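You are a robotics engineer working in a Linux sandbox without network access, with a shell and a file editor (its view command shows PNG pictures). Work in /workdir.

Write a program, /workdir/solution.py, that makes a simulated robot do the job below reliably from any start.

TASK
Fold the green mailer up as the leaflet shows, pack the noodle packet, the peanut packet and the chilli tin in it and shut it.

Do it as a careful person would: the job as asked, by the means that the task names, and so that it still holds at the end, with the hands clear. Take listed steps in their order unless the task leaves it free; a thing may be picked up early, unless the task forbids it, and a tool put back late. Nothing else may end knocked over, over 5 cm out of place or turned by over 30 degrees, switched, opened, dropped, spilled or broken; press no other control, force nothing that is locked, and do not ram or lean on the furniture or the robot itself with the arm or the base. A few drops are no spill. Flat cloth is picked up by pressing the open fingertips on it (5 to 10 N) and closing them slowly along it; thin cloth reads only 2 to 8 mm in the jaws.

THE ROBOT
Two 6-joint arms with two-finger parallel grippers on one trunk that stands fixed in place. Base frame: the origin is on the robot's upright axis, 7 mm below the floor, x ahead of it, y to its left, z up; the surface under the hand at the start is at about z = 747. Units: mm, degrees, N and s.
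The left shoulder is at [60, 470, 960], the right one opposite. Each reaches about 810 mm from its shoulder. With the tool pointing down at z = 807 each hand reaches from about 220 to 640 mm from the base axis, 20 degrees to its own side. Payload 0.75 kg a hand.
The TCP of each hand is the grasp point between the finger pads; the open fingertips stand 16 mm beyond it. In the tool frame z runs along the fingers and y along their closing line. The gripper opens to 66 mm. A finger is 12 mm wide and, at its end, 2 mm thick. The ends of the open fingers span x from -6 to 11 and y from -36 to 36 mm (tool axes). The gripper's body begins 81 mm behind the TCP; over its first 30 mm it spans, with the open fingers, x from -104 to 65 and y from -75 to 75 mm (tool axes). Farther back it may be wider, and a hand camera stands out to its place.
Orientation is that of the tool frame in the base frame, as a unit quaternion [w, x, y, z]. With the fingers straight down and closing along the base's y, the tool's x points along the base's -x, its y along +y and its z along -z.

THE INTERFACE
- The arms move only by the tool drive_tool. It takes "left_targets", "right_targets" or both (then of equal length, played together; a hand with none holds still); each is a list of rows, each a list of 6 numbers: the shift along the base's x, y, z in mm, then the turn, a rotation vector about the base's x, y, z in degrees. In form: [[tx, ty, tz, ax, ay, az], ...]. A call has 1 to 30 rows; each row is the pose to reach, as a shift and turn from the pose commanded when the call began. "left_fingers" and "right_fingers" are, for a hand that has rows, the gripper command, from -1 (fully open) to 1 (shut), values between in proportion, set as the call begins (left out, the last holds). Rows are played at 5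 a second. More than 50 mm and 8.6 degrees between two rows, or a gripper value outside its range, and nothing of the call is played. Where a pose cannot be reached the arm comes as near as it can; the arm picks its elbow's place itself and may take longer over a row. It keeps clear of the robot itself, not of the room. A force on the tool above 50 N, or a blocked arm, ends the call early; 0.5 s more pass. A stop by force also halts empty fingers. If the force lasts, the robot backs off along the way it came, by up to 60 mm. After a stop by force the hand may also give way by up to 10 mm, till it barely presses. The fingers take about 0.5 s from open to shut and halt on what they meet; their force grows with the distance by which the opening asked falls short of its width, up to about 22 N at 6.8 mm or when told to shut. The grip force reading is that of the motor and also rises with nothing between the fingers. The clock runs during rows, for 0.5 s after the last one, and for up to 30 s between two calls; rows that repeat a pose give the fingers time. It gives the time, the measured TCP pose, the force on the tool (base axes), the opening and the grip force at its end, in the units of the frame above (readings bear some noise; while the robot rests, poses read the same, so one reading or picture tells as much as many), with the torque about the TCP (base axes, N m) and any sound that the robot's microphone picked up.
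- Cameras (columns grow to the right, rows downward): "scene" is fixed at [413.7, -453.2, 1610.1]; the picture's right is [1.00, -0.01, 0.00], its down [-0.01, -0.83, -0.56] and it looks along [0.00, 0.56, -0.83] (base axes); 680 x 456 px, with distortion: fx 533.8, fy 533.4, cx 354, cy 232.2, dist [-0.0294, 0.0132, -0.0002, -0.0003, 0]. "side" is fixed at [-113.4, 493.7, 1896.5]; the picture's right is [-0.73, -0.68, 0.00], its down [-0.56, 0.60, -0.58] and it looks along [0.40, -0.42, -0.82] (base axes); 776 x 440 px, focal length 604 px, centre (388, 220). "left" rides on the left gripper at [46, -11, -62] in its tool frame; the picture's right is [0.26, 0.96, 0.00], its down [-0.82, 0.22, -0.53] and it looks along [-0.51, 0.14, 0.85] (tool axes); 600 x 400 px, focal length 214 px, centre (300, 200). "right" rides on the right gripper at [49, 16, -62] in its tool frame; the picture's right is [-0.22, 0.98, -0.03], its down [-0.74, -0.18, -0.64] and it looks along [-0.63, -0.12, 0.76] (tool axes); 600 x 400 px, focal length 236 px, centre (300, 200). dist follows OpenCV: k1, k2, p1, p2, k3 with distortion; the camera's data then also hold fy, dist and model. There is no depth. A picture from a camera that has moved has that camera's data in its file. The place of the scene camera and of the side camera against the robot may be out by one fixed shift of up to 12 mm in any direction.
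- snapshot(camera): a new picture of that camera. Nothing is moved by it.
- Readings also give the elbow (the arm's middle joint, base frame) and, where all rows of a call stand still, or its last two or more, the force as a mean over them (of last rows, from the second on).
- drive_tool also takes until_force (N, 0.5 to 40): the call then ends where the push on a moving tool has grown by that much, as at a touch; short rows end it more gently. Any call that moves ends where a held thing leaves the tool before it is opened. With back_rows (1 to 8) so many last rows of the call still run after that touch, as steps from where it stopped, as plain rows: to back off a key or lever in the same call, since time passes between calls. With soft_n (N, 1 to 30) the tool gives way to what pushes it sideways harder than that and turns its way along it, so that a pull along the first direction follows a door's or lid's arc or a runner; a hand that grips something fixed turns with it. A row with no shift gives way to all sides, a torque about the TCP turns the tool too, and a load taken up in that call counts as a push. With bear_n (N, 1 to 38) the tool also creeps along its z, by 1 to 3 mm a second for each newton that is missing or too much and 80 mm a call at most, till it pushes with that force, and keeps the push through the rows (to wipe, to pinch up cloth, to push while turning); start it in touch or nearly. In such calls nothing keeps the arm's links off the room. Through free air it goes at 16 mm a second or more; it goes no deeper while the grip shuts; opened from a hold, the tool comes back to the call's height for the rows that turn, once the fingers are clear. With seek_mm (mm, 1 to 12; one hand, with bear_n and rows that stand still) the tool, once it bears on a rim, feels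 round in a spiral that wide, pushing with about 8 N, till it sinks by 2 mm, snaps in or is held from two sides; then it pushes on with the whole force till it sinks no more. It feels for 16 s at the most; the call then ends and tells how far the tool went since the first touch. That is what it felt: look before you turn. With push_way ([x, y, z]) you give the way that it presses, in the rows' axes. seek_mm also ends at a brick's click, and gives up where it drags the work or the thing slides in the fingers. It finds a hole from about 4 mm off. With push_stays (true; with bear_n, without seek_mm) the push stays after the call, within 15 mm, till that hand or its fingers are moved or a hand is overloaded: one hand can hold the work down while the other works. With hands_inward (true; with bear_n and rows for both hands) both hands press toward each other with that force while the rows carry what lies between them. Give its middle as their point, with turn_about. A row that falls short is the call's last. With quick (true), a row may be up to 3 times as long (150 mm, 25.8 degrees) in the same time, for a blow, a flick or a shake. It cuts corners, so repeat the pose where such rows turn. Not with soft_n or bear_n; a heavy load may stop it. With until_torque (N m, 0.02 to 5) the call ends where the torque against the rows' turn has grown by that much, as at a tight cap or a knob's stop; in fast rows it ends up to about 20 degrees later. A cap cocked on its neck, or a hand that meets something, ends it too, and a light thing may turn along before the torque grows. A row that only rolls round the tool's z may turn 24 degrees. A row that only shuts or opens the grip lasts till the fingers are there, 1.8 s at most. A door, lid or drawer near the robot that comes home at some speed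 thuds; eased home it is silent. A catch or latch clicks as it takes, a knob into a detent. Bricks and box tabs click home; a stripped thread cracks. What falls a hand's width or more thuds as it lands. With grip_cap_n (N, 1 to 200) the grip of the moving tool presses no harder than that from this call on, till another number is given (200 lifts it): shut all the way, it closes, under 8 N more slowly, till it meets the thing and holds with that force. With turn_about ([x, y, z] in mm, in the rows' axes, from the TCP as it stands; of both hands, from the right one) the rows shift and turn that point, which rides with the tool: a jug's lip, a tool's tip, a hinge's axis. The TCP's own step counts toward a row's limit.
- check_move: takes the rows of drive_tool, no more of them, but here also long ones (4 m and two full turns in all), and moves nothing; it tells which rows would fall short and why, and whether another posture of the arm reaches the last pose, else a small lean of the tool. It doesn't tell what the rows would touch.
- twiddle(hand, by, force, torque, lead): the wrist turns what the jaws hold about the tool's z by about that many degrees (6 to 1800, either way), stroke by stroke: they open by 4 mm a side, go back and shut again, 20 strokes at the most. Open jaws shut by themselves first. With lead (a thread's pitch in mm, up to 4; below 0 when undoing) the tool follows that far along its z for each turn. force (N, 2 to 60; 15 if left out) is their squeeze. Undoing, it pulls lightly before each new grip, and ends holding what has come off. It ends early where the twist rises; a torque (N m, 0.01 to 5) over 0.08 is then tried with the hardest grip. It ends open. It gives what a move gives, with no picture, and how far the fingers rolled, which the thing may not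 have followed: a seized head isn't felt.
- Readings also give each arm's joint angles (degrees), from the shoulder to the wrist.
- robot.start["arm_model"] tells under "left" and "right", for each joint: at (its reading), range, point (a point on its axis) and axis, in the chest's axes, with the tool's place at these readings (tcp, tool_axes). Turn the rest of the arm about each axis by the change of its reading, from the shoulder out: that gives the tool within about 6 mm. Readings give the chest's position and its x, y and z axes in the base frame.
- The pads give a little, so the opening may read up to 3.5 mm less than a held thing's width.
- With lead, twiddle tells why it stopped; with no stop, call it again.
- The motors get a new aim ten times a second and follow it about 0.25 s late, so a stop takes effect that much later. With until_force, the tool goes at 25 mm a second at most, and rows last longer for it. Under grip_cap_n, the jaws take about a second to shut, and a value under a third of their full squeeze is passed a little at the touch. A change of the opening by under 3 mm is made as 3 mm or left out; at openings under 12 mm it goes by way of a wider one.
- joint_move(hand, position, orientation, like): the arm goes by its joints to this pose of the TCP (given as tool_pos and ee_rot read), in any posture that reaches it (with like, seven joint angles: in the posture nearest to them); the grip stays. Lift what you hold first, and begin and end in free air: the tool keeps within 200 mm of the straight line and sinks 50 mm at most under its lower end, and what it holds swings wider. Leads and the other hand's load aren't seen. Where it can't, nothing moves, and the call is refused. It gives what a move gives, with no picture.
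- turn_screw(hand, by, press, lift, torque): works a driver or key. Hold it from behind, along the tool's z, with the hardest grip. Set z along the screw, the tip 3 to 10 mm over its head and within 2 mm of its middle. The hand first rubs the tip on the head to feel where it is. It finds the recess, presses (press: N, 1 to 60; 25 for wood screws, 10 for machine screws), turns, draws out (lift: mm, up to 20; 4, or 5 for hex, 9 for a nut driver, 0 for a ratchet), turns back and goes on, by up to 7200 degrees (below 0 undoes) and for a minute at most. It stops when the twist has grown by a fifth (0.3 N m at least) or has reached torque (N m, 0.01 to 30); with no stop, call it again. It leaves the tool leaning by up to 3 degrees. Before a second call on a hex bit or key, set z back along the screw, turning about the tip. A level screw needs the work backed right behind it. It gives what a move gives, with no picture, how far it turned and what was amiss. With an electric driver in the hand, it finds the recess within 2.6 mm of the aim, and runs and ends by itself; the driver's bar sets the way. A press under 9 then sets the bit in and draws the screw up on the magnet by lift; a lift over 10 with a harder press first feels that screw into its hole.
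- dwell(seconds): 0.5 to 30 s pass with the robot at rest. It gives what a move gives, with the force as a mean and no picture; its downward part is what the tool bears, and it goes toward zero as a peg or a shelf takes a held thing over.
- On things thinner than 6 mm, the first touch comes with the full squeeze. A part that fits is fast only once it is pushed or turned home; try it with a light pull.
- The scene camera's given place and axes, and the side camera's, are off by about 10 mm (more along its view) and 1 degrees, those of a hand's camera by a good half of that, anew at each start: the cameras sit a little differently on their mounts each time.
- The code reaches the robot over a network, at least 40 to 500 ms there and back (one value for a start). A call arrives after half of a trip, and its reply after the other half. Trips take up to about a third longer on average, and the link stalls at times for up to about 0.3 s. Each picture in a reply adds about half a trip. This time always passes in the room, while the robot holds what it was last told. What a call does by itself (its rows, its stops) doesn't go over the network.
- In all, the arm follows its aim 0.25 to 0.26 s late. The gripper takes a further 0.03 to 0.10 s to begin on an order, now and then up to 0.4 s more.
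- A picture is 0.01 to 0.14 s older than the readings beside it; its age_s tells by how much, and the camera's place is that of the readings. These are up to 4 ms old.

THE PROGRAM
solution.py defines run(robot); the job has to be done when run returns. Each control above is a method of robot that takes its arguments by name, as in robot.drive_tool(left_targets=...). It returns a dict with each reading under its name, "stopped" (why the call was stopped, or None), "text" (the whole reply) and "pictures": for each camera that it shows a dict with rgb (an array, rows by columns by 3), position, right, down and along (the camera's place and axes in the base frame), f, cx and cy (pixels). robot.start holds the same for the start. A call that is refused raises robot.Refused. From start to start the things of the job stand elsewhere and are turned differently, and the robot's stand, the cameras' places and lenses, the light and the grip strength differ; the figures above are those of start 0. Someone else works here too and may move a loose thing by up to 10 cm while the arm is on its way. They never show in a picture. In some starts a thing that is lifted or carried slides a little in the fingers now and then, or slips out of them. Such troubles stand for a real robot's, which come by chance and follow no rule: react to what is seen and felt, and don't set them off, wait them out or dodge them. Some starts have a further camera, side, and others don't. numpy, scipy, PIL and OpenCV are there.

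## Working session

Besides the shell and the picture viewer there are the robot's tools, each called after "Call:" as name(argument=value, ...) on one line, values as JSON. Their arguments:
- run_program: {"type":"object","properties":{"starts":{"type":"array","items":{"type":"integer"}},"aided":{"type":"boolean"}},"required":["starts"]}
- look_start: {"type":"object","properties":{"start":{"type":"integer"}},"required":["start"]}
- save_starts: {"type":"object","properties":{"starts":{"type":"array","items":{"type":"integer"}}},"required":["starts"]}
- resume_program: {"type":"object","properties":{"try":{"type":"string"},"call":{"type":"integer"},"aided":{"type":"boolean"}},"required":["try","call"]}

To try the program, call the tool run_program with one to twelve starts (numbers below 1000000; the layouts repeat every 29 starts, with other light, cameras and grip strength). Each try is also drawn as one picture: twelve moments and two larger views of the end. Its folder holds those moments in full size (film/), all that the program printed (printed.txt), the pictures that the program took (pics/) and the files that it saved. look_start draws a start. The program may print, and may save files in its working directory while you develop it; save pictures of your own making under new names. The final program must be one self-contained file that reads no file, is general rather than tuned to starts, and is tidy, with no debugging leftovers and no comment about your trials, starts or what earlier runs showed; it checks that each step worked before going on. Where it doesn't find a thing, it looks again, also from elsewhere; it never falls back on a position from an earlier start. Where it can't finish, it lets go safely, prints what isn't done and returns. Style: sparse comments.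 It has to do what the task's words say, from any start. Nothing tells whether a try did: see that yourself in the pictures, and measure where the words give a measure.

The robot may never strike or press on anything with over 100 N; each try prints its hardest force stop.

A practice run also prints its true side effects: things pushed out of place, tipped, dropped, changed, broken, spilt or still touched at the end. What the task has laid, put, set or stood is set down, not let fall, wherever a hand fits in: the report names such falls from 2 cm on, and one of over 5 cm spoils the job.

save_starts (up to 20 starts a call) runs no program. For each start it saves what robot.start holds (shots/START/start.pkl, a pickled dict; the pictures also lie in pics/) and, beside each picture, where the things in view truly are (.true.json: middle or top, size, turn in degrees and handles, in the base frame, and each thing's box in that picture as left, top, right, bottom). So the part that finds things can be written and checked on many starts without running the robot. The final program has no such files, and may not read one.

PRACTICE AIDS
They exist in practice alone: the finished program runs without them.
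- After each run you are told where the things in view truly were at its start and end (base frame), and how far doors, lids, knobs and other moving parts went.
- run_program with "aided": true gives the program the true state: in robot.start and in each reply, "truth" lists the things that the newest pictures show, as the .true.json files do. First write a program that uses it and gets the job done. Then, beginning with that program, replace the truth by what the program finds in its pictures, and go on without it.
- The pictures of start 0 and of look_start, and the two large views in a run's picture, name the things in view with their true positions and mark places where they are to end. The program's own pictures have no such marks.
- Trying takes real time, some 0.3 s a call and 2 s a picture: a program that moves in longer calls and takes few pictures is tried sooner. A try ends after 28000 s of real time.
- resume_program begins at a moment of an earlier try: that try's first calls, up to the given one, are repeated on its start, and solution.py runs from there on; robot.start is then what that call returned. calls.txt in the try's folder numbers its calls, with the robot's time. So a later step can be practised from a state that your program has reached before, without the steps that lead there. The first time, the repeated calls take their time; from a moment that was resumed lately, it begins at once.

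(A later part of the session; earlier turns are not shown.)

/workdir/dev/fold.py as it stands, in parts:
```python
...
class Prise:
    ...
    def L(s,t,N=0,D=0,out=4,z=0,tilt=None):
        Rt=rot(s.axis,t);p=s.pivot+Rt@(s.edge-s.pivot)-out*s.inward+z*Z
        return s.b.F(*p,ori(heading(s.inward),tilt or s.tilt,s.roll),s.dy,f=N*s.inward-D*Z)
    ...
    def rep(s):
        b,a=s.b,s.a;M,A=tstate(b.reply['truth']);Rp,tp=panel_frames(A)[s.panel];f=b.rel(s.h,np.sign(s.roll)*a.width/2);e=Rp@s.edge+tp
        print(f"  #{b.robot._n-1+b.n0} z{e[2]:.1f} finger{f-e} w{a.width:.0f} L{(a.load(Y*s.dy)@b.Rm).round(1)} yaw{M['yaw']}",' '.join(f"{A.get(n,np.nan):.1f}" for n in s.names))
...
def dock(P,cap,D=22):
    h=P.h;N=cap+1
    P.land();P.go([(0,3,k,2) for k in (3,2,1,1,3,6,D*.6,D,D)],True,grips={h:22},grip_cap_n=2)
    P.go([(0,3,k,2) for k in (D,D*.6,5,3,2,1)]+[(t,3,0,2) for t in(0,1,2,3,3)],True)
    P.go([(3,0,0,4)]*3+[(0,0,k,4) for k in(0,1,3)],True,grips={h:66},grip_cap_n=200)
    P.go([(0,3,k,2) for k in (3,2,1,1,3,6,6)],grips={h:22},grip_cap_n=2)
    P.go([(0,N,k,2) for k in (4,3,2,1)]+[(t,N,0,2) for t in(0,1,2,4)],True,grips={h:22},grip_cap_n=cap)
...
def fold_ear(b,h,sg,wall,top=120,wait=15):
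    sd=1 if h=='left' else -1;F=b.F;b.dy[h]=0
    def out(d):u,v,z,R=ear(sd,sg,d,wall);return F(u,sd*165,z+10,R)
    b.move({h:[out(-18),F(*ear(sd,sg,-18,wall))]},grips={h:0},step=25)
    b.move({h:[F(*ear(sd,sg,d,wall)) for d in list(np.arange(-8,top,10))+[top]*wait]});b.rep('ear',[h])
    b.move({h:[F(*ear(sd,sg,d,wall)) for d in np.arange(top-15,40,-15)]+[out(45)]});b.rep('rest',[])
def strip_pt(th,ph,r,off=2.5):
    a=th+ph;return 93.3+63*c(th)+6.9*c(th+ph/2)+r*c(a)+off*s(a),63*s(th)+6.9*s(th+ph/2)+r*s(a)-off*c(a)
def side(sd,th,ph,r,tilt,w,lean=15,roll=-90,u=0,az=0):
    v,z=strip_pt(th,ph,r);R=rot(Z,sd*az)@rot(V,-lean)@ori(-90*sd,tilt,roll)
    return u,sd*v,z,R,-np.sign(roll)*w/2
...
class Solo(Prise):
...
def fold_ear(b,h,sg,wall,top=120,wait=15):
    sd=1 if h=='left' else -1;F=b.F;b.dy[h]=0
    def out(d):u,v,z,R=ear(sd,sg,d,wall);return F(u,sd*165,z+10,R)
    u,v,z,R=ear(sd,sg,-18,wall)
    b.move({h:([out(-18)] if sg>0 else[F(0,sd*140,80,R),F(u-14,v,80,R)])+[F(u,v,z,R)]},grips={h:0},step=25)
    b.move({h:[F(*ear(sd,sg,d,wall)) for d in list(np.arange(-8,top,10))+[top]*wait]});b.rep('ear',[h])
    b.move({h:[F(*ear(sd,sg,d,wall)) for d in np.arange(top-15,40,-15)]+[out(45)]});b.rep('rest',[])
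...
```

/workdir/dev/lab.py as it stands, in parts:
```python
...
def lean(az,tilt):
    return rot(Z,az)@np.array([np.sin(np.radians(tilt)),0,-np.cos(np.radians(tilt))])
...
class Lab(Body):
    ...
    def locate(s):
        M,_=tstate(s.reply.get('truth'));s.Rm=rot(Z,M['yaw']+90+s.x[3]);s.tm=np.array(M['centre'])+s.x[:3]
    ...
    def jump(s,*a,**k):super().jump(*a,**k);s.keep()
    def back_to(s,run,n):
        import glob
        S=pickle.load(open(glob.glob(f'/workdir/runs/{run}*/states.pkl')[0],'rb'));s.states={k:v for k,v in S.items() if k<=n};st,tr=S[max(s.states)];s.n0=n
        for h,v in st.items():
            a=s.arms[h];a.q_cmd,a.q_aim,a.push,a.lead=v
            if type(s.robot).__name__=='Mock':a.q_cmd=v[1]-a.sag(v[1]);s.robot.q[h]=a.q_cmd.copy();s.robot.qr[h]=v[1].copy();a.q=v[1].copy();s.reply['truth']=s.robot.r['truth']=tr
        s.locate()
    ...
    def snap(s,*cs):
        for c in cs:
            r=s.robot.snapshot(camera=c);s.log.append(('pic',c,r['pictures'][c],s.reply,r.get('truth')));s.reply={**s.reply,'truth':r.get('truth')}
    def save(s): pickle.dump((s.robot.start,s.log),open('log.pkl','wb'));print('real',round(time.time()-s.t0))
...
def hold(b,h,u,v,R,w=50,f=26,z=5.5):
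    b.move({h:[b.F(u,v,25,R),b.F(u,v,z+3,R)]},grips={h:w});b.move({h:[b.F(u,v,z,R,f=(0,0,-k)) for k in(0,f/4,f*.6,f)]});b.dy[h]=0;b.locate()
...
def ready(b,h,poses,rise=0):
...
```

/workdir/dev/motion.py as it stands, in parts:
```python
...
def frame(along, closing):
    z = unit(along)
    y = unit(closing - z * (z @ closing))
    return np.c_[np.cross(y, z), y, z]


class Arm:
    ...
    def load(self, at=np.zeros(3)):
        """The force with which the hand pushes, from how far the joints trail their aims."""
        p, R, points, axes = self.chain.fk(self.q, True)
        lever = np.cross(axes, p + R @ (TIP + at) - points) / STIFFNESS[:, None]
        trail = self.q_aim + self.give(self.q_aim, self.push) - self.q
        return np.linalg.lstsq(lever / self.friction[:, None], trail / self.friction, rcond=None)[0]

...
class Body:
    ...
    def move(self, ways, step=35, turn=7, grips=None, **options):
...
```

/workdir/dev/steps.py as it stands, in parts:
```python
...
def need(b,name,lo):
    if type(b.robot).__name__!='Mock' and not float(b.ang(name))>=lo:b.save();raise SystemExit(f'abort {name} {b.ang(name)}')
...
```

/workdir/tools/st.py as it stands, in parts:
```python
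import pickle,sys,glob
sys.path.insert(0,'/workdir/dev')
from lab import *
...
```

Call:
resume_program(try="069_start0", call=70, aided=true)

```text
start 0: the program ran to its end; ended at 141 s after 9 calls; force stops 0; side effects: kit box right front ear is still touched; kit box left side is still touched; picture: runs/070_start0/film.png
truly, at the start (base frame, mm): green mailer middle [368.0, -96.0, 749.0], turned -99.0 degrees; noodle packet middle [299.0, 245.0, 764.0], turned 94.0 degrees; green mailer inside top [372.0, -96.0, 750.0], turned -99.0 degrees; peanut packet middle [365.0, 238.0, 764.0], turned 97.0 degrees; chilli tin middle [504.0, 223.0, 764.0], turned 102.0 degrees; small goods board middle [394.0, 239.0, 751.0], turned -87.0 degrees; green mailer front wall middle [282.0, -81.0, 749.0], turned to 0.0 degrees (shut 90.0, open 0.0); green mailer left front ear middle [302.0, 32.0, 749.0], turned to -0.0 degrees (shut 90.0, open 0.0); green mailer left inner wall middle [400.0, 96.0, 749.0], turned to 0.0 degrees (shut 90.0, open 0.0); green mailer left outer wall middle [389.0, 28.0, 749.0], turned to -0.0 degrees (shut 90.0, open 0.0); green mailer left wall top middle [394.0, 62.0, 749.0], turned to 0.0 degrees (shut 90.0, open 0.0); green mailer right front ear middle [264.0, -195.0, 749.0], turned to -0.0 degrees (shut 90.0, open 0.0); green mailer right outer wall middle [348.0, -219.0, 749.0], turned to -0.0 degrees (shut 90.0, open 0.0); green mailer back wall middle [455.0, -110.0, 749.0], turned to -0.0 degrees (shut 90.0, open 0.0); green mailer left back ear middle [472.0, 3.0, 749.0], turned to 0.0 degrees (shut 90.0, open 0.0); green mailer right wall top middle [342.0, -253.0, 749.0], turned to 0.0 degrees (shut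 90.0, open 0.0)
truly, at the end (base frame, mm): green mailer middle [389.0, -103.0, 750.0], turned -104.0 degrees; noodle packet middle [299.0, 245.0, 764.0], turned 94.0 degrees; green mailer inside top [393.0, -104.0, 751.0], turned -104.0 degrees; peanut packet middle [365.0, 238.0, 764.0], turned 97.0 degrees; chilli tin middle [504.0, 223.0, 764.0], turned 102.0 degrees; green mailer right front ear middle [320.0, -204.0, 778.0], turned to 11.5 degrees (shut 90.0, open 0.0); green mailer left wall top middle [428.0, 52.0, 749.0], turned to 1.3 degrees (shut 90.0, open 0.0); green mailer left outer wall middle [419.0, 18.0, 749.0], turned to 0.4 degrees (shut 90.0, open 0.0); green mailer left inner wall middle [436.0, 85.0, 750.0], turned to -0.0 degrees (shut 90.0, open 0.0); green mailer right outer wall middle [359.0, -225.0, 750.0], turned to -2.0 degrees (shut 90.0, open 0.0); green mailer left front ear middle [371.0, 20.0, 777.0], turned to -1.0 degrees (shut 90.0, open 0.0); green mailer right wall top middle [350.0, -258.0, 749.0], turned to 1.1 degrees (shut 90.0, open 0.0); green mailer left back ear middle [480.0, -7.0, 778.0], turned to -0.6 degrees (shut 90.0, open 0.0); green mailer right inner wall middle [342.0, -292.0, 749.0], turned to 0.4 degrees (shut 90.0, open 0.0); green mailer right back ear middle [406.0, -209.0, 786.0], turned to 69.3 degrees (shut 90.0, open 0.0); green mailer front wall middle [343.0, -92.0, 779.0], turned to 107.7 degrees (shut 90.0, open 0.0)
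truly, parts that move: green mailer front wall turns from 90 (shut) to 0 (open) degrees: 0 at the start, 0 to 140 on the way, 107.7 at the end; green mailer left front ear turns from 90 (shut) to 0 (open) degrees: -0 at the start, -6.3 to 1.2 on the way, -1 at the end; green mailer left inner wall turns from 90 (shut) to 0 (open) degrees: 0 at the start, 0 to 0 on the way, -0 at the end; green mailer left outer wall turns from 90 (shut) to 0 (open) degrees: -0 at the start, -0.1 to 2.2 on the way, 0.4 at the end; green mailer left wall top turns from 90 (shut) to 0 (open) degrees: 0 at the start, 0 to 2.1 on the way, 1.3 at the end; green mailer right front ear turns from 90 (shut) to 0 (open) degrees: -0 at the start, -5.5 to 12.4 on the way, 11.5 at the end; green mailer right outer wall turns from 90 (shut) to 0 (open) degrees: -0 at the start, -2 to 0.8 on the way, -2 at the end; green mailer back wall turns from 90 (shut) to 0 (open) degrees: -0 at the start, -0 to 79.1 on the way, 74.5 at the end
0        #72 r[ -83.9 -124.1   26.9] e[-0.  -0.1 -0.7] F[-3 -4  3] L[1 3 3] w0 M[ 388 -103  749] -104/0 bearR=69 fearL=-1 fearR=-1 front=78 topL=1
-8       #73 r[ -74.9 -125.1   28.1] e[-1.4 -0.2 -0.8] F[-4 -4  4] L[-3 -9  4] w0 M[ 388 -103  749] -104/0 bearR=69 fearL=-1 fearR=5 front=82 topL=1
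2        #74 r[ -68.7 -125.5   28.7] e[-1.5  0.6 -1.2] F[-4 -3  3] L[ 0 -1  6] w0 M[ 388 -103  749] -104/0 bearR=69 fearL=-1 fearR=6 front=86 topL=1
12       #75 r[ -62.5 -125.9   27.3] e[-1.9  0.3 -1.7] F[-1  2  3] L[-2 -6  7] w0 M[ 388 -103  749] -104/0 bearR=69 fearL=-1 fearR=8 front=92 topL=1
22       #76 r[ -56.9 -125.4   26.8] e[-3.1 -0.2 -1.1] F[-1  1  2] L[  9  14 -11] w0 M[ 388 -103  749] -104/0 bearR=69 fearL=-1 fearR=10 front=96 topL=1
32       #77 r[ -50.5 -123.1   25.3] e[-3.5  0.  -1.5] F[-2  1  3] L[ 7 10 -6] w0 M[ 388 -103  749] -104/0 bearR=69 fearL=-1 fearR=12 front=101 topL=1
42       #78 r[ -45.4 -121.1   23.7] e[-4.6 -1.  -1.6] F[-2 -1  4] L[ 9 13 -9] w0 M[ 389 -103  750] -104/1 bearR=69 fearL=-1 fearR=11 front=108 outerR=-2 topL=1 topR=1
real 11
```

```bash
cd /workdir && cat >> dev/fold.py <<'EOF'
def ear(sd,sg,d,wall,e=38,r=14):
    k=e*s(d)-5*c(d);wall=wall+np.interp(d,(20,110),(0,6))
    return sg*(56.5+r*c(wall)-k*s(wall)),sd*(90+e*c(d)+5*s(d)),max(9,r*s(wall)+k*c(wall)),ori(-sd*np.interp(d,(30,100),(92,68) if sg>0 else(94,90)),47,sd*np.interp(d,(30,100),(-8,0) if sg>0 else(8,12)))
EOF
cat > solution.py <<'EOF'
import sys; sys.path.insert(0,'/workdir/dev')
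from fold import *
def run(robot):
    b=Lab(robot);F=b.F;h='right';g='left';R=[h];G=[g];b.back_to('069',69);a=b.arms[h];o=b.arms[g];b.snap('scene');b.locate()
    fold_ear(b,h,-1,77,145);b.snap('scene');need(b,'fearR',50)
    H=frame(lean(60,10),-V);up(b,h,[(-10,0,90)]);b.jump(h,F(-30,-60,110,H),np.array([48,34,100,0,37,-116.]));b.move({h:[F(-8,-30,80,H)]},grips={h:50});hold(b,h,-8,-30,H,50,22,3);b.rep('hold',R)
    up(b,g,[(0,5,15),(0,30,30)]);b.snap('scene');b.locate();b.rep('up',G)
    b.move({g:[F(60,190,50,ear(1,1,-18,78)[3])]},grips={g:0});fold_ear(b,g,1,71,135);fold_ear(b,g,-1,77,135);b.snap('scene');b.locate()
    b.save()
EOF
./mk
```

```text
ok 21
```

Call:
resume_program(try="069_start0", call=69, aided=true)

```text
start 0: the program ran to its end; ended at 178 s after 21 calls; force stops 0; side effects: kit box is still touched; picture: runs/071_start0/film.png
truly, at the start (base frame, mm): green mailer middle [368.0, -96.0, 749.0], turned -99.0 degrees; noodle packet middle [299.0, 245.0, 764.0], turned 94.0 degrees; green mailer inside top [372.0, -96.0, 750.0], turned -99.0 degrees; peanut packet middle [365.0, 238.0, 764.0], turned 97.0 degrees; chilli tin middle [504.0, 223.0, 764.0], turned 102.0 degrees; small goods board middle [394.0, 239.0, 751.0], turned -87.0 degrees; green mailer front wall middle [282.0, -81.0, 749.0], turned to 0.0 degrees (shut 90.0, open 0.0); green mailer left front ear middle [302.0, 32.0, 749.0], turned to -0.0 degrees (shut 90.0, open 0.0); green mailer left inner wall middle [400.0, 96.0, 749.0], turned to 0.0 degrees (shut 90.0, open 0.0); green mailer left outer wall middle [389.0, 28.0, 749.0], turned to -0.0 degrees (shut 90.0, open 0.0); green mailer left wall top middle [394.0, 62.0, 749.0], turned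 to 0.0 degrees (shut 90.0, open 0.0); green mailer right front ear middle [264.0, -195.0, 749.0], turned to -0.0 degrees (shut 90.0, open 0.0); green mailer right outer wall middle [348.0, -219.0, 749.0], turned to -0.0 degrees (shut 90.0, open 0.0); green mailer back wall middle [455.0, -110.0, 749.0], turned to -0.0 degrees (shut 90.0, open 0.0); green mailer left back ear middle [472.0, 3.0, 749.0], turned to 0.0 degrees (shut 90.0, open 0.0); green mailer right wall top middle [342.0, -253.0, 749.0], turned to 0.0 degrees (shut 90.0, open 0.0)
truly, at the end (base frame, mm): green mailer middle [389.0, -104.0, 749.0], turned -105.0 degrees; noodle packet middle [299.0, 245.0, 764.0], turned 94.0 degrees; green mailer inside top [393.0, -105.0, 750.0], turned -105.0 degrees; peanut packet middle [365.0, 238.0, 764.0], turned 97.0 degrees; chilli tin middle [504.0, 223.0, 764.0], turned 102.0 degrees; green mailer left inner wall middle [438.0, 84.0, 750.0], turned to -0.0 degrees (shut 90.0, open 0.0); green mailer left wall top middle [429.0, 50.0, 749.0], turned to 1.2 degrees (shut 90.0, open 0.0); green mailer front wall middle [326.0, -88.0, 779.0], turned to 74.4 degrees (shut 90.0, open 0.0); green mailer right front ear middle [326.0, -186.0, 784.0], turned to 78.6 degrees (shut 90.0, open 0.0); green mailer left outer wall middle [420.0, 17.0, 749.0], turned to 0.0 degrees (shut 90.0, open 0.0); green mailer left front ear middle [373.0, 2.0, 784.0], turned to 69.1 degrees (shut 90.0, open 0.0); green mailer back wall middle [453.0, -121.0, 779.0], turned to 71.4 degrees (shut 90.0, open 0.0); green mailer right back ear middle [407.0, -211.0, 785.0], turned to 69.2 degrees (shut 90.0, open 0.0); green mailer right outer wall middle [358.0, -225.0, 749.0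], turned to 0.0 degrees (shut 90.0, open 0.0); green mailer left back ear middle [455.0, -21.0, 785.0], turned to 73.4 degrees (shut 90.0, open 0.0); green mailer right wall top middle [349.0, -259.0, 749.0], turned to 0.4 degrees (shut 90.0, open 0.0)
truly, parts that move: green mailer front wall turns from 90 (shut) to 0 (open) degrees: 0 at the start, 0 to 140 on the way, 74.4 at the end; green mailer left front ear turns from 90 (shut) to 0 (open) degrees: -0 at the start, -6.3 to 124 on the way, 69.1 at the end; green mailer left inner wall turns from 90 (shut) to 0 (open) degrees: 0 at the start, 0 to 0 on the way, -0 at the end; green mailer left outer wall turns from 90 (shut) to 0 (open) degrees: -0 at the start, -0.1 to 2.2 on the way, 0 at the end; green mailer left wall top turns from 90 (shut) to 0 (open) degrees: 0 at the start, 0 to 2.1 on the way, 1.2 at the end; green mailer right front ear turns from 90 (shut) to 0 (open) degrees: -0 at the start, -5.5 to 138.6 on the way, 78.6 at the end; green mailer right outer wall turns from 90 (shut) to 0 (open) degrees: -0 at the start, -0 to 0.8 on the way, 0 at the end; green mailer back wall turns from 90 (shut) to 0 (open) degrees: -0 at the start, -0 to 79.1 on the way, 71.4 at the end
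ear      #73 r[-30.3 -62.8  16.6] e[ 2.2 -1.  -0.5] F[-1 -3  3] L[ 0  2 -1] w0 M[ 389 -103  749] -104/0 back=74 bearR=69 fearL=-1 fearR=139 front=73 topL=1
rest     #74 M[ 389 -103  749] -104/0 bearR=69 fearL=-1 fearR=79 topL=1
hold     #80 r[ -9.  -31.5   5.9] e[ 0.  -1.1  3. ] F[-2 -5 37] L[  2   5 -28] w49 M[ 389 -103  749] -104/0 back=73 bearR=69 fearL=-1 fearR=79 front=73 topL=1
up       #82 l[  2.8 180.2  34.5] e[ 0.1  1.9 -0.9] F[ 9 -4 -5] L[-1  0  3] w66 M[ 389 -103  749] -104/0 back=73 bearR=69 fearL=-1 fearR=79 front=73 topL=1
ear      #85 l[30.4 67.1 22.3] e[0.5 0.5 1.8] F[-9  7  3] L[0 0 1] w0 M[ 389 -104  749] -104/0 back=71 bearL=132 bearR=69 fearL=-1 fearR=79 front=73 topL=1
rest     #86 M[ 389 -104  749] -104/0 back=71 bearL=73 bearR=69 fearL=-1 fearR=79 front=73 topL=1
ear      #88 l[-24.3  69.6  19.4] e[3.9 2.9 1.8] F[1 0 1] L[-1  0  0] w0 M[ 389 -104  749] -105/0 back=71 bearL=73 bearR=69 fearL=124 fearR=79 front=74 topL=1
rest     #89 M[ 389 -104  749] -105/0 back=71 bearL=73 bearR=69 fearL=69 fearR=79 front=74 topL=1
real 78
```

```bash
cd /workdir && cat >> dev/fold.py <<'EOF'
def raise_strip(b,g,roll=90,lean=10):
    sd=1 if g=='left' else -1;n=g[0].upper();F=b.F;G=[g]
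    P=Solo(b,g,'inner'+n,(0,sd*224.6),7,roll,[k+n for k in('outer','top','inner')],'outer'+n);ready(b,g,[P.L(0,z=40),P.L(0),P.L(30)]);dock(P,3)
    P.go([(t,4,0,2,0,7+max(0,t-6)*.6) for t in(5,6,8,10,12,14,16,18,20,22,24)]);need(b,'outer'+n,7)
    w=max(b.arms[g].width,22);b.dy[g]=np.sign(roll)*w/2;b.locate()
    def E(t,r,tilt,k):return F(0,sd*(93.3+r*c(t)),r*s(t),rot(V,-lean*k)@ori(-90*sd,tilt,roll),b.dy[g])
    b.move({g:[E(34,111,25,0),E(45,107,38,0),E(60,106,40,0),E(75,106,40,.5),E(90,106,40,1)]+[E(100,106,40,1)]*6},step=12,grips={g:w},grip_cap_n=200);b.rep('up',G)
    b.move({g:[E(85,110,40,1),E(65,116,35,1),E(45,120,30,1),E(35,145,25,1)]},step=20);b.rep('rest',G);b.locate();need(b,'outer'+n,18)
def rolled(sd,ph,r=42,lean=15,roll=90,gap=0):
    v,z=strip_pt(90,ph,r,1.6);d=np.array([94.9+gap-v,z-(63-r)]);w=np.hypot(*d);tilt=np.degrees(np.arctan2(d[1],d[0]))
    return (0,sd*v,z,rot(V,-lean)@ori(-90*sd,min(tilt,52),roll),-np.sign(roll)*min(w,66)/2),min(w,66)
def half_roll(b,g,roll=90,lean=15):
    sd=1 if g=='left' else -1;F=b.F;G=[g]
    def go(*S):b.dy[g]=-np.sign(roll)*S[-1][4]/2;b.move({g:[F(*side(sd,*k,lean,roll)) for k in S]},step=15,grips={g:S[-1][4]})
    go((30,0,85,25,30),(20,0,70,50,30),(25,8,42,50,30),(55,10,42,52,30));go((65,12,42,52,66),(80,16,42,52,66),(90,25,42,52,66));b.rep('90',G)
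    roll_to(b,g,(45,65,85),roll,lean);roll_to(b,g,(100,),roll,lean);roll_to(b,g,(115,),roll,lean)
def roll_to(b,g,phs,roll=90,lean=15,w=None,f=(0,0,0),n=2):
    sd=1 if g=='left' else -1;P=[rolled(sd,ph,lean=lean,roll=roll) for ph in phs+phs[-1:]*n];b.dy[g]=P[-1][0][4]
    b.move({g:[b.F(*p,f=f) for p,_ in P]},step=12,grips={g:P[-1][1] if w is None else w});b.rep(str(phs[-1]),[g])
EOF
cat > solution.py <<'EOF'
import sys; sys.path.insert(0,'/workdir/dev')
from fold import *
def run(robot):
    b=Lab(robot);F=b.F;h='right';g='left';R=[h];G=[g];b.back_to('071',89);a=b.arms[h];o=b.arms[g];b.snap('scene');b.locate()
    b.move({g:[F(-20,190,50,ear(1,-1,45,90)[3])]});raise_strip(b,g);half_roll(b,g);b.snap('scene')
    up(b,h,[(0,0,10),(0,-10,90)]);b.rep('free',G);b.locate();H=ori(90,60,0)
    b.jump(h,F(0,-120,100,H),np.array([20,20,130,-70,-40,20.]));b.move({h:[F(0,-84,75,H)]},grips={h:66});b.snap('scene');b.rep('over',R)
    b.move({h:[F(0,-84,66,H),F(0,-84,63,H,f=(0,0,-2)),F(0,-84,62,H,f=(0,0,-4))]});b.rep('on',R)
    for w,z in((52,60),(40,57),(28,54)):b.move({h:[F(0,-84,z,H,f=(0,0,-5))]*3},grips={h:w});b.rep(str(w),R)
    b.snap('scene',h);need(b,'back',82);need(b,'front',82);b.locate()
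    for ph in(135,150,165):roll_to(b,g,(ph,))
    roll_to(b,g,(180,),w=0,n=6);b.snap('scene',g)
    b.save()
EOF
./mk
```

```text
ok 36
```

Call:
resume_program(try="071_start0", call=89, aided=true)

```text
start 0: the program crashed; ended at 229 s after 30 calls; force stops 0; side effects: kit box left side is still touched; kit box left inner is still touched; kit box right front ear is still touched; picture: runs/072_start0/film.png
truly, at the start (base frame, mm): green mailer middle [368.0, -96.0, 749.0], turned -99.0 degrees; noodle packet middle [299.0, 245.0, 764.0], turned 94.0 degrees; green mailer inside top [372.0, -96.0, 750.0], turned -99.0 degrees; peanut packet middle [365.0, 238.0, 764.0], turned 97.0 degrees; chilli tin middle [504.0, 223.0, 764.0], turned 102.0 degrees; small goods board middle [394.0, 239.0, 751.0], turned -87.0 degrees; green mailer front wall middle [282.0, -81.0, 749.0], turned to 0.0 degrees (shut 90.0, open 0.0); green mailer left front ear middle [302.0, 32.0, 749.0], turned to -0.0 degrees (shut 90.0, open 0.0); green mailer left inner wall middle [400.0, 96.0, 749.0], turned to 0.0 degrees (shut 90.0, open 0.0); green mailer left outer wall middle [389.0, 28.0, 749.0], turned to -0.0 degrees (shut 90.0, open 0.0); green mailer left wall top middle [394.0, 62.0, 749.0], turned to 0.0 degrees (shut 90.0, open 0.0); green mailer right front ear middle [264.0, -195.0, 749.0], turned to -0.0 degrees (shut 90.0, open 0.0); green mailer right outer wall middle [348.0, -219.0, 749.0], turned to -0.0 degrees (shut 90.0, open 0.0); green mailer back wall middle [455.0, -110.0, 749.0], turned to -0.0 degrees (shut 90.0, open 0.0); green mailer left back ear middle [472.0, 3.0, 749.0], turned to 0.0 degrees (shut 90.0, open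 0.0); green mailer right wall top middle [342.0, -253.0, 749.0], turned to 0.0 degrees (shut 90.0, open 0.0)
truly, at the end (base frame, mm): green mailer middle [405.0, -113.0, 749.0], turned -90.0 degrees; noodle packet middle [299.0, 245.0, 764.0], turned 94.0 degrees; green mailer inside top [409.0, -113.0, 750.0], turned -90.0 degrees; peanut packet middle [365.0, 238.0, 764.0], turned 97.0 degrees; chilli tin middle [504.0, 223.0, 764.0], turned 102.0 degrees; green mailer left wall top middle [405.0, -19.0, 814.0], turned to 50.9 degrees (shut 90.0, open 0.0); green mailer left inner wall middle [405.0, -50.0, 803.0], turned to 66.6 degrees (shut 90.0, open 0.0); green mailer left outer wall middle [405.0, -18.0, 780.0], turned to 87.3 degrees (shut 90.0, open 0.0); green mailer left back ear middle [447.0, -22.0, 786.0], turned to 88.8 degrees (shut 90.0, open 0.0); green mailer right front ear middle [364.0, -207.0, 785.0], turned to 80.9 degrees (shut 90.0, open 0.0); green mailer left front ear middle [363.0, -22.0, 785.0], turned to 88.6 degrees (shut 90.0, open 0.0); green mailer right outer wall middle [406.0, -238.0, 749.0], turned to 0.0 degrees (shut 90.0, open 0.0); green mailer right back ear middle [450.0, -211.0, 785.0], turned to 69.2 degrees (shut 90.0, open 0.0); green mailer front wall middle [340.0, -113.0, 779.0], turned to 73.2 degrees (shut 90.0, open 0.0); green mailer left lid wing middle [501.0, -7.0, 860.0], turned to 0.0 degrees (shut 90.0, open 0.0); green mailer back wall middle [472.0, -113.0, 779.0], turned to 70.8 degrees (shut 90.0, open 0.0)
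truly, parts that move: green mailer front wall turns from 90 (shut) to 0 (open) degrees: 0 at the start, 0 to 82.1 on the way, 73.2 at the end; green mailer left front ear turns from 90 (shut) to 0 (open) degrees: -0 at the start, -1 to 124 on the way, 88.6 at the end; green mailer left inner wall turns from 90 (shut) to 0 (open) degrees: 0 at the start, 0 to 66.6 on the way, 66.6 at the end; green mailer left outer wall turns from 90 (shut) to 0 (open) degrees: -0 at the start, -0.1 to 93.1 on the way, 87.3 at the end; green mailer left wall top turns from 90 (shut) to 0 (open) degrees: 0 at the start, 0 to 61.3 on the way, 50.9 at the end; green mailer right front ear turns from 90 (shut) to 0 (open) degrees: -0 at the start, -1 to 138.6 on the way, 80.9 at the end; green mailer right outer wall turns from 90 (shut) to 0 (open) degrees: -0 at the start, -0 to -0 on the way, 0 at the end; green mailer back wall turns from 90 (shut) to 0 (open) degrees: -0 at the start, -0 to 74.5 on the way, 70.8 at the end
  #99 z3.1 finger[-2.6 -1.  -3.8] w58 L[ 0.4 -3.  -5. ] yaw-105.0 0.3 1.2 0.9
  #101 z62.5 finger[-1.9 -1.2 -4.8] w46 L[-1.9 -2.   1.2] yaw-105.0 13.9 16.8 14.9
up       #102 l[  3.   78.1 105.9] e[2.9 3.2 1.5] F[-10   9   2] L[-3  2  0] w47 M[ 390 -105  749] -105/0 back=71 bearL=90 bearR=69 fearL=90 fearR=79 front=72 innerL=8 outerL=90 topL=15
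rest     #103 l[ -0.7 212.2  81.8] e[-0.7  0.1 -1.4] F[ 9 -4 -2] L[-1  0  1] w47 M[ 390 -105  749] -105/0 back=71 bearL=73 bearR=69 fearL=69 fearR=79 front=72 innerL=2 outerL=44 topL=7
90       #105 l[  1.6  78.5 110.5] e[1.6 2.2 1.6] F[-7  5  3] L[ 2 -3 -3] w66 M[ 390 -105  749] -105/0 back=71 bearL=90 bearR=69 fearL=90 fearR=79 front=72 innerL=8 outerL=90 topL=14
85       #106 l[ 5.  48.8 80.4] e[5.  1.8 7. ] F[-7  7  5] L[-1  0 -3] w66 M[ 390 -105  749] -105/0 back=71 bearL=103 bearR=69 fearL=103 fearR=79 front=72 innerL=15 outerL=92 topL=56
100      #107 l[ 5.1 48.1 67.2] e[5.1 1.8 5.5] F[ 1  3 -2] L[ 0 -1 -3] w63 M[ 390 -105  749] -105/0 back=71 bearL=103 bearR=69 fearL=103 fearR=79 front=72 innerL=31 outerL=92 topL=61
115      #108 l[ 5.7 51.3 54.9] e[5.7 2.5 4.5] F[-4  4  3] L[-3  2 -3] w55 M[ 390 -105  749] -105/0 back=72 bearL=103 bearR=69 fearL=103 fearR=79 front=72 innerL=62 outerL=93 topL=50
free     #110 l[ 3.5 48.9 55.3] e[3.5 0.1 4.9] F[-8  5  4] L[-2  2  0] w55 M[ 388 -107  749] -105/0 back=72 bearL=102 bearR=69 fearL=102 fearR=79 front=72 innerL=62 outerL=93 topL=50
over     #113 r[ -1.4 -84.4  75.2] e[-1.3 -0.4  0.2] F[-4 -4  3] L[ 2  4 -2] w66 M[ 404 -115  749] -89/0 back=71 bearL=90 bearR=69 fearL=89 fearR=78 front=72 innerL=66 outerL=88 topL=51
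on       #114 r[ -1.2 -83.4  63.4] e[-1.1  0.6  1.4] F[ 0 -2 11] L[ -1  -1 -11] w66 M[ 404 -114  749] -89/0 back=71 bearL=89 bearR=69 fearL=89 fearR=78 front=71 innerL=66 outerL=88 topL=51
52       #115 r[ -2.1 -84.   60.6] e[-2.1 -0.   0.6] F[ 0 -2 12] L[ 0  0 -9] w52 M[ 404 -114  749] -89/0 back=71 bearL=89 bearR=69 fearL=89 fearR=78 front=71 innerL=66 outerL=88 topL=51
40       #116 r[ -1.4 -83.1  59. ] e[-1.3  0.9  2. ] F[-6 -7 12] L[  4   6 -12] w40 M[ 406 -113  749] -89/0 back=71 bearL=89 bearR=69 fearL=89 fearR=78 front=71 innerL=67 outerL=87 topL=51
28       #117 r[  1.2 -80.6  59. ] e[1.2 3.4 5. ] F[-2 -4 15] L[  2   3 -17] w29 M[ 405 -113  749] -90/0 back=71 bearL=89 bearR=69 fearL=89 fearR=81 front=73 innerL=67 outerL=87 topL=51
real 102
abort back 71
```

```bash
cd /workdir && cat > solution.py <<'EOF'
import sys; sys.path.insert(0,'/workdir/dev')
from fold import *
def run(robot):
    b=Lab(robot);F=b.F;h='right';g='left';R=[h];G=[g];b.back_to('072',110);a=b.arms[h];o=b.arms[g];b.snap('scene');b.locate();H=ori(90,60,0);b.dy[g]=-27
    up(b,h,[(-40,-120,40)]);b.jump(h,F(-10,-190,100,H),np.array([20,20,130,-70,-40,20.]));b.move({h:[F(0,-130,80,H),F(0,-84,75,H)]},grips={h:66});b.rep('over',R)
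    b.move({h:[F(0,-84,66,H),F(0,-84,63,H,f=(0,0,-2)),F(0,-84,62,H,f=(0,0,-4))]});b.rep('on',R)
    for w,z in((52,60),(40,57),(28,54)):b.move({h:[F(0,-84,z,H,f=(0,0,-5))]*3},grips={h:w});b.rep(str(w),R)
    b.snap('scene',h,'scene');need(b,'back',82);need(b,'front',82);b.locate()
    for ph in(135,150,165):roll_to(b,g,(ph,))
    roll_to(b,g,(180,),w=0,n=6);b.snap('scene',g)
    b.save()
EOF
./mk
```

```text
ok 17
```

Call:
resume_program(try="072_start0", call=110, aided=true)

```text
start 0: the program crashed; ended at 231 s after 11 calls; force stops 0; side effects: kit box left side is still touched; kit box left inner is still touched; kit box right front ear is still touched; kit box right back ear is still touched; picture: runs/073_start0/film.png
truly, at the start (base frame, mm): green mailer middle [368.0, -96.0, 749.0], turned -99.0 degrees; noodle packet middle [299.0, 245.0, 764.0], turned 94.0 degrees; green mailer inside top [372.0, -96.0, 750.0], turned -99.0 degrees; peanut packet middle [365.0, 238.0, 764.0], turned 97.0 degrees; chilli tin middle [504.0, 223.0, 764.0], turned 102.0 degrees; small goods board middle [394.0, 239.0, 751.0], turned -87.0 degrees; green mailer front wall middle [282.0, -81.0, 749.0], turned to 0.0 degrees (shut 90.0, open 0.0); green mailer left front ear middle [302.0, 32.0, 749.0], turned to -0.0 degrees (shut 90.0, open 0.0); green mailer left inner wall middle [400.0, 96.0, 749.0], turned to 0.0 degrees (shut 90.0, open 0.0); green mailer left outer wall middle [389.0, 28.0, 749.0], turned to -0.0 degrees (shut 90.0, open 0.0); green mailer left wall top middle [394.0, 62.0, 749.0], turned to 0.0 degrees (shut 90.0, open 0.0); green mailer right front ear middle [264.0, -195.0, 749.0], turned to -0.0 degrees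 (shut 90.0, open 0.0); green mailer right outer wall middle [348.0, -219.0, 749.0], turned to -0.0 degrees (shut 90.0, open 0.0); green mailer back wall middle [455.0, -110.0, 749.0], turned to -0.0 degrees (shut 90.0, open 0.0); green mailer left back ear middle [472.0, 3.0, 749.0], turned to 0.0 degrees (shut 90.0, open 0.0); green mailer right wall top middle [342.0, -253.0, 749.0], turned to 0.0 degrees (shut 90.0, open 0.0)
truly, at the end (base frame, mm): green mailer middle [387.0, -105.0, 749.0], turned -105.0 degrees; noodle packet middle [299.0, 245.0, 764.0], turned 94.0 degrees; green mailer inside top [391.0, -106.0, 750.0], turned -105.0 degrees; peanut packet middle [365.0, 238.0, 764.0], turned 97.0 degrees; chilli tin middle [504.0, 223.0, 764.0], turned 102.0 degrees; green mailer left wall top middle [411.0, -17.0, 814.0], turned to 54.0 degrees (shut 90.0, open 0.0); green mailer left inner wall middle [403.0, -47.0, 804.0], turned to 58.5 degrees (shut 90.0, open 0.0); green mailer left outer wall middle [412.0, -14.0, 781.0], turned to 89.5 degrees (shut 90.0, open 0.0); green mailer left back ear middle [446.0, -27.0, 783.0], turned to 89.4 degrees (shut 90.0, open 0.0); green mailer right back ear middle [398.0, -212.0, 782.0], turned to 65.5 degrees (shut 90.0, open 0.0); green mailer left front ear middle [376.0, -8.0, 782.0], turned to 89.4 degrees (shut 90.0, open 0.0); green mailer right front ear middle [326.0, -186.0, 782.0], turned to 77.8 degrees (shut 90.0, open 0.0); green mailer right outer wall middle [354.0, -225.0, 749.0], turned to 0.0 degrees (shut 90.0, open 0.0); green mailer right lid wing middle [430.0, -225.0, 866.0], turned to 6.8 degrees (shut 90.0, open 0.0); green mailer right wall top middle [344.0, -259.0, 749.0], turned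 to 0.4 degrees (shut 90.0, open 0.0); green mailer left lid wing middle [489.0, -23.0, 865.0], turned to 0.0 degrees (shut 90.0, open 0.0)
truly, parts that move: green mailer front wall turns from 90 (shut) to 0 (open) degrees: 0 at the start, 0 to 74.4 on the way, 72 at the end; green mailer left front ear turns from 90 (shut) to 0 (open) degrees: -0 at the start, -0 to 102.8 on the way, 89.4 at the end; green mailer left inner wall turns from 90 (shut) to 0 (open) degrees: 0 at the start, 0 to 62.2 on the way, 58.5 at the end; green mailer left outer wall turns from 90 (shut) to 0 (open) degrees: -0 at the start, -0 to 93.1 on the way, 89.5 at the end; green mailer left wall top turns from 90 (shut) to 0 (open) degrees: 0 at the start, 0 to 61.3 on the way, 54 at the end; green mailer right front ear turns from 90 (shut) to 0 (open) degrees: -0 at the start, -0 to 78.6 on the way, 77.8 at the end; green mailer right outer wall turns from 90 (shut) to 0 (open) degrees: -0 at the start, -0 to -0 on the way, 0 at the end; green mailer back wall turns from 90 (shut) to 0 (open) degrees: -0 at the start, -0 to 71.5 on the way, 71.4 at the end
over     #114 r[ -1.4 -83.8  74.7] e[-1.3  0.1 -0.3] F[-4 -4  3] L[-1 -1 -3] w66 M[ 387 -107  749] -105/0 back=72 bearL=101 bearR=69 fearL=101 fearR=79 innerL=62 outerL=92 topL=50 wingR=7
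on       #115 r[  0.9 -84.4  62.2] e[ 0.9 -0.4  0.2] F[1 0 9] L[-1  0 -7] w65 M[ 386 -107  749] -106/0 back=71 bearL=100 bearR=69 fearL=98 fearR=78 innerL=62 outerL=92 topL=51 wingR=7
52       #116 r[  0.4 -84.8  60.2] e[ 0.5 -0.8  0.2] F[ 1  0 10] L[  0   1 -11] w52 M[ 386 -106  749] -106/0 bearL=90 bearR=66 fearL=91 fearR=78 innerL=60 outerL=89 topL=54 wingR=7
40       #117 r[  1.5 -84.1  57.5] e[ 1.6 -0.2  0.5] F[-3 -5 10] L[  1   2 -12] w39 M[ 387 -105  749] -106/0 bearL=89 bearR=66 fearL=89 fearR=78 innerL=59 outerL=89 topL=54 wingR=7
28       #118 r[  1.5 -84.3  54.8] e[ 1.6 -0.3  0.8] F[-4 -4 11] L[  2   5 -11] w27 M[ 387 -105  749] -105/0 bearL=89 bearR=66 fearL=89 fearR=78 innerL=58 outerL=90 topL=54 wingR=7
real 21
abort back nan
```

```bash
cd /workdir && cat > solution.py <<'EOF'
import sys; sys.path.insert(0,'/workdir/dev')
from fold import *
def run(robot):
    b=Lab(robot);F=b.F;h='right';g='left';R=[h];G=[g];b.back_to('073',118);a=b.arms[h];o=b.arms[g];b.snap('side');b.locate();H=ori(90,60,0);b.dy[g]=-27;b.rep('0',R)
    for w,z in((18,50),(8,46)):b.move({h:[F(0,-84,z,H,f=(0,0,-8))]*3},grips={h:w});b.rep(str(w),R)
    b.locate()
    for ph in(135,150,165):roll_to(b,g,(ph,))
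    roll_to(b,g,(180,),w=0,n=6);b.snap('scene',g)
    b.save()
EOF
./mk
```

```text
ok 9
```

Call:
resume_program(try="073_start0", call=118, aided=true)

```text
start 0: the program ran to its end; ended at 239 s after 9 calls; force stops 0; side effects: kit box left side is still touched; kit box left inner is still touched; kit box right front ear is still touched; kit box lid is still touched; kit box right back ear is still touched; picture: runs/074_start0/film.png
truly, at the start (base frame, mm): green mailer middle [368.0, -96.0, 749.0], turned -99.0 degrees; noodle packet middle [299.0, 245.0, 764.0], turned 94.0 degrees; green mailer inside top [372.0, -96.0, 750.0], turned -99.0 degrees; peanut packet middle [365.0, 238.0, 764.0], turned 97.0 degrees; chilli tin middle [504.0, 223.0, 764.0], turned 102.0 degrees; small goods board middle [394.0, 239.0, 751.0], turned -87.0 degrees; green mailer front wall middle [282.0, -81.0, 749.0], turned to 0.0 degrees (shut 90.0, open 0.0); green mailer left front ear middle [302.0, 32.0, 749.0], turned to -0.0 degrees (shut 90.0, open 0.0); green mailer left inner wall middle [400.0, 96.0, 749.0], turned to 0.0 degrees (shut 90.0, open 0.0); green mailer left outer wall middle [389.0, 28.0, 749.0], turned to -0.0 degrees (shut 90.0, open 0.0); green mailer left wall top middle [394.0, 62.0, 749.0], turned to 0.0 degrees (shut 90.0, open 0.0); green mailer right front ear middle [264.0, -195.0, 749.0], turned to -0.0 degrees (shut 90.0, open 0.0); green mailer right outer wall middle [348.0, -219.0, 749.0], turned to -0.0 degrees (shut 90.0, open 0.0); green mailer back wall middle [455.0, -110.0, 749.0], turned to -0.0 degrees (shut 90.0, open 0.0); green mailer left back ear middle [472.0, 3.0, 749.0], turned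 to 0.0 degrees (shut 90.0, open 0.0); green mailer right wall top middle [342.0, -253.0, 749.0], turned to 0.0 degrees (shut 90.0, open 0.0)
truly, at the end (base frame, mm): green mailer middle [392.0, -98.0, 754.0], turned -106.0 degrees; noodle packet middle [299.0, 245.0, 764.0], turned 94.0 degrees; green mailer inside top [396.0, -99.0, 755.0], turned -106.0 degrees; peanut packet middle [365.0, 238.0, 764.0], turned 97.0 degrees; chilli tin middle [504.0, 223.0, 764.0], turned 102.0 degrees; green mailer left inner wall middle [416.0, -16.0, 793.0], turned to 109.0 degrees (shut 90.0, open 0.0); green mailer left outer wall middle [418.0, -10.0, 790.0], turned to 89.9 degrees (shut 90.0, open 0.0); green mailer left wall top middle [416.0, -15.0, 823.0], turned to 71.1 degrees (shut 90.0, open 0.0); green mailer left back ear middle [447.0, -21.0, 788.0], turned to 89.5 degrees (shut 90.0, open 0.0); green mailer right back ear middle [396.0, -207.0, 778.0], turned to 59.4 degrees (shut 90.0, open 0.0); green mailer right front ear middle [331.0, -183.0, 780.0], turned to 73.3 degrees (shut 90.0, open 0.0); green mailer right outer wall middle [357.0, -217.0, 749.0], turned to 3.1 degrees (shut 90.0, open 0.0); green mailer right wall top middle [347.0, -251.0, 749.0], turned to 0.4 degrees (shut 90.0, open 0.0); green mailer right lid wing middle [410.0, -219.0, 866.0], turned to 6.8 degrees (shut 90.0, open 0.0); green mailer left lid wing middle [472.0, -18.0, 877.0], turned to 0.0 degrees (shut 90.0, open 0.0); green mailer back wall middle [445.0, -115.0, 785.0], turned to 91.2 degrees (shut 90.0, open 0.0)
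truly, parts that move: green mailer front wall turns from 90 (shut) to 0 (open) degrees: 0 at the start, 0 to 72 on the way, 72 at the end; green mailer left front ear turns from 90 (shut) to 0 (open) degrees: -0 at the start, -0 to 101.7 on the way, 89.5 at the end; green mailer left inner wall turns from 90 (shut) to 0 (open) degrees: 0 at the start, 0 to 109 on the way, 109 at the end; green mailer left outer wall turns from 90 (shut) to 0 (open) degrees: -0 at the start, -0 to 92.6 on the way, 89.9 at the end; green mailer left wall top turns from 90 (shut) to 0 (open) degrees: 0 at the start, 0 to 78.9 on the way, 71.1 at the end; green mailer right front ear turns from 90 (shut) to 0 (open) degrees: -0 at the start, -0 to 78.6 on the way, 73.3 at the end; green mailer right outer wall turns from 90 (shut) to 0 (open) degrees: -0 at the start, -0 to 3.1 on the way, 3.1 at the end; green mailer back wall turns from 90 (shut) to 0 (open) degrees: -0 at the start, -0 to 91.2 on the way, 91.2 at the end
0        #119 r[  2.9 -86.1  54.7] e[ 1.6 -0.4  0.7] F[-4 -4 12] L[  2   5 -11] w27 M[ 387 -105  749] -105/0 bearL=89 bearR=66 fearL=89 fearR=78 innerL=58 outerL=90 topL=54 wingR=7
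18       #120 r[  3.5 -84.9  51.8] e[ 3.6 -1.   1.8] F[-3 -7 18] L[  2   6 -18] w15 M[ 388 -104  749] -105/0 bearL=90 bearR=66 fearL=90 fearR=78 innerL=58 outerL=90 topL=54 wingR=7
8        #121 r[  3.3 -83.7  47.4] e[3.4 0.3 1.4] F[-2 -5 16] L[  2   5 -18] w6 M[ 389 -103  749] -105/0 bearL=90 bearR=66 fearL=90 fearR=78 innerL=58 outerL=90 topL=55 wingR=7
135      #122 l[ 3.9 57.8 42.2] e[3.9 1.7 5.1] F[-8  9  4] L[ 2 -2 -5] w40 M[ 388 -101  749] -104/0 bearL=90 bearR=63 fearL=90 fearR=77 innerL=67 outerL=90 topL=67 wingR=7
150      #123 l[ 4.1 66.4 34.6] e[4.  2.1 5.3] F[-8  9  5] L[ 0 -1 -2] w31 M[ 387 -100  749] -104/0 bearL=90 bearR=62 fearL=90 fearR=76 innerL=76 outerL=90 topL=73 wingR=7
165      #124 l[ 7.8 78.3 30.5] e[7.8 4.3 6.7] F[-7 10  4] L[-8  5  3] w21 M[389 -99 750] -105/0 bearL=89 bearR=60 fearL=89 fearR=74 innerL=85 outerL=89 topL=79 wingR=7
180      #125 l[13.6 88.5 36.8] e[13.5  3.7 15.8] F[-6  9  8] L[-6  3  4] w10 M[392 -98 754] -106/3 bearL=90 bearR=59 fearL=90 fearR=73 innerL=109 outerL=90 outerR=3 topL=71 wingR=7
real 20
```

```bash
cd /workdir && python3 - <<'EOF'
import cv2,glob,numpy as np,pickle
f=sorted(glob.glob('runs/074_start0/pics/*png'))
a=cv2.imread([x for x in f if 'scene' in x][-1])[130:456,230:500];a=cv2.resize(a,(447,540),interpolation=cv2.INTER_CUBIC)
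l=cv2.imread([x for x in f if 'left' in x][-1]);l=cv2.resize(l,(810,540))
cv2.imwrite('view/a.png',np.hstack([a,l]))
st,log=pickle.load(open('runs/074_start0/log.pkl','rb'))
r=log[-1][3];print([k for k in r if not k.startswith(('left','right'))]);print(r['text'][-500:])
EOF
```

```text
['stopped', 'text', 'time_s', 'chest position', 'chest axes', 'truth', 'pictures']
os: [375.1, -206.1, 810.4]
right_ee_rot: [0.417, -0.495, 0.701, 0.3]
right_contact_force: [-3.3, -3.8, 12.2]
right_mean force: [-2.45, -4.43, 12.48]
right_moment: [-0.24, 0.1, -0.14]
right_width: 6.6
right_grip_force: 0.0
right_joint angles: [20.7, 28.8, 0.0, 136.0, -58.4, -52.8, 15.3]
right_elbow: [244.0, -400.0, 1194.0]
left joints allow a turn about the tool's z of: [220.0, -130.0]
chest position: [-0.1, 0.1, 959.9]
chest axes: [[1.0, 0.0, 0.0002], [0.0, 1.0, -0.0001], [-0.0002, 0.0001, 1.0]]
```

View /workdir/view/a.png

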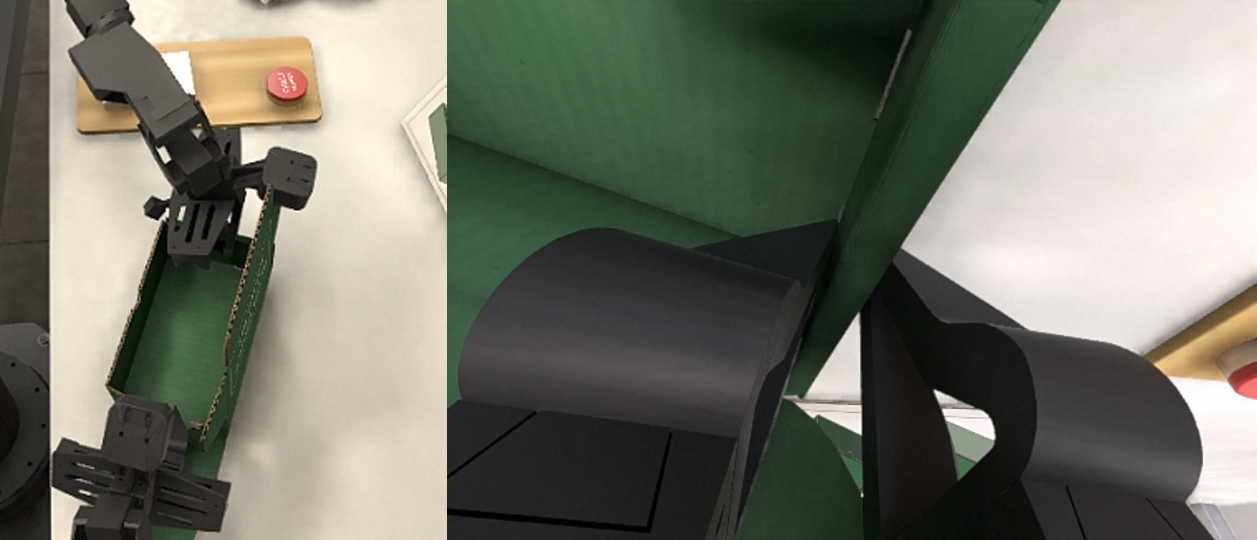

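```bash
cd /workdir && cat >> dev/fold.py <<'EOF'
def roll_to(b,g,phs,roll=90,lean=15,w=None,f=(0,0,0),n=2,r=42,**k):
    sd=1 if g=='left' else -1;P=[rolled(sd,ph,r,lean=lean,roll=roll) for ph in phs+phs[-1:]*n];b.dy[g]=P[-1][0][4]
    b.move({g:[b.F(*p,f=f) for p,_ in P]},step=12,grips={g:P[-1][1] if w is None else w},**k);b.rep(str(phs[-1]),[g])
EOF
cat > solution.py <<'EOF'
import sys; sys.path.insert(0,'/workdir/dev')
from fold import *
def run(robot):
    b=Lab(robot);F=b.F;h='right';g='left';R=[h];G=[g];b.back_to('074',121);a=b.arms[h];o=b.arms[g];b.snap('scene');b.locate()
    for ph,r in((135,43),(150,45),(163,47)):roll_to(b,g,(ph,),lean=28,r=r,f=(0,0,-4))
    roll_to(b,g,(175,),lean=28,r=50,f=(0,0,-6))
    roll_to(b,g,(180,),lean=28,r=53,w=0,n=6,f=(0,0,-8),grip_cap_n=8)
    roll_to(b,g,(180,),lean=28,r=53,w=0,n=6,f=(0,0,-15),grip_cap_n=200);b.snap('scene',g,'scene')
    roll_to(b,g,(180,),lean=28,r=53,w=20,n=4)
    b.save()
EOF
./mk
```

```text
ok 11
```

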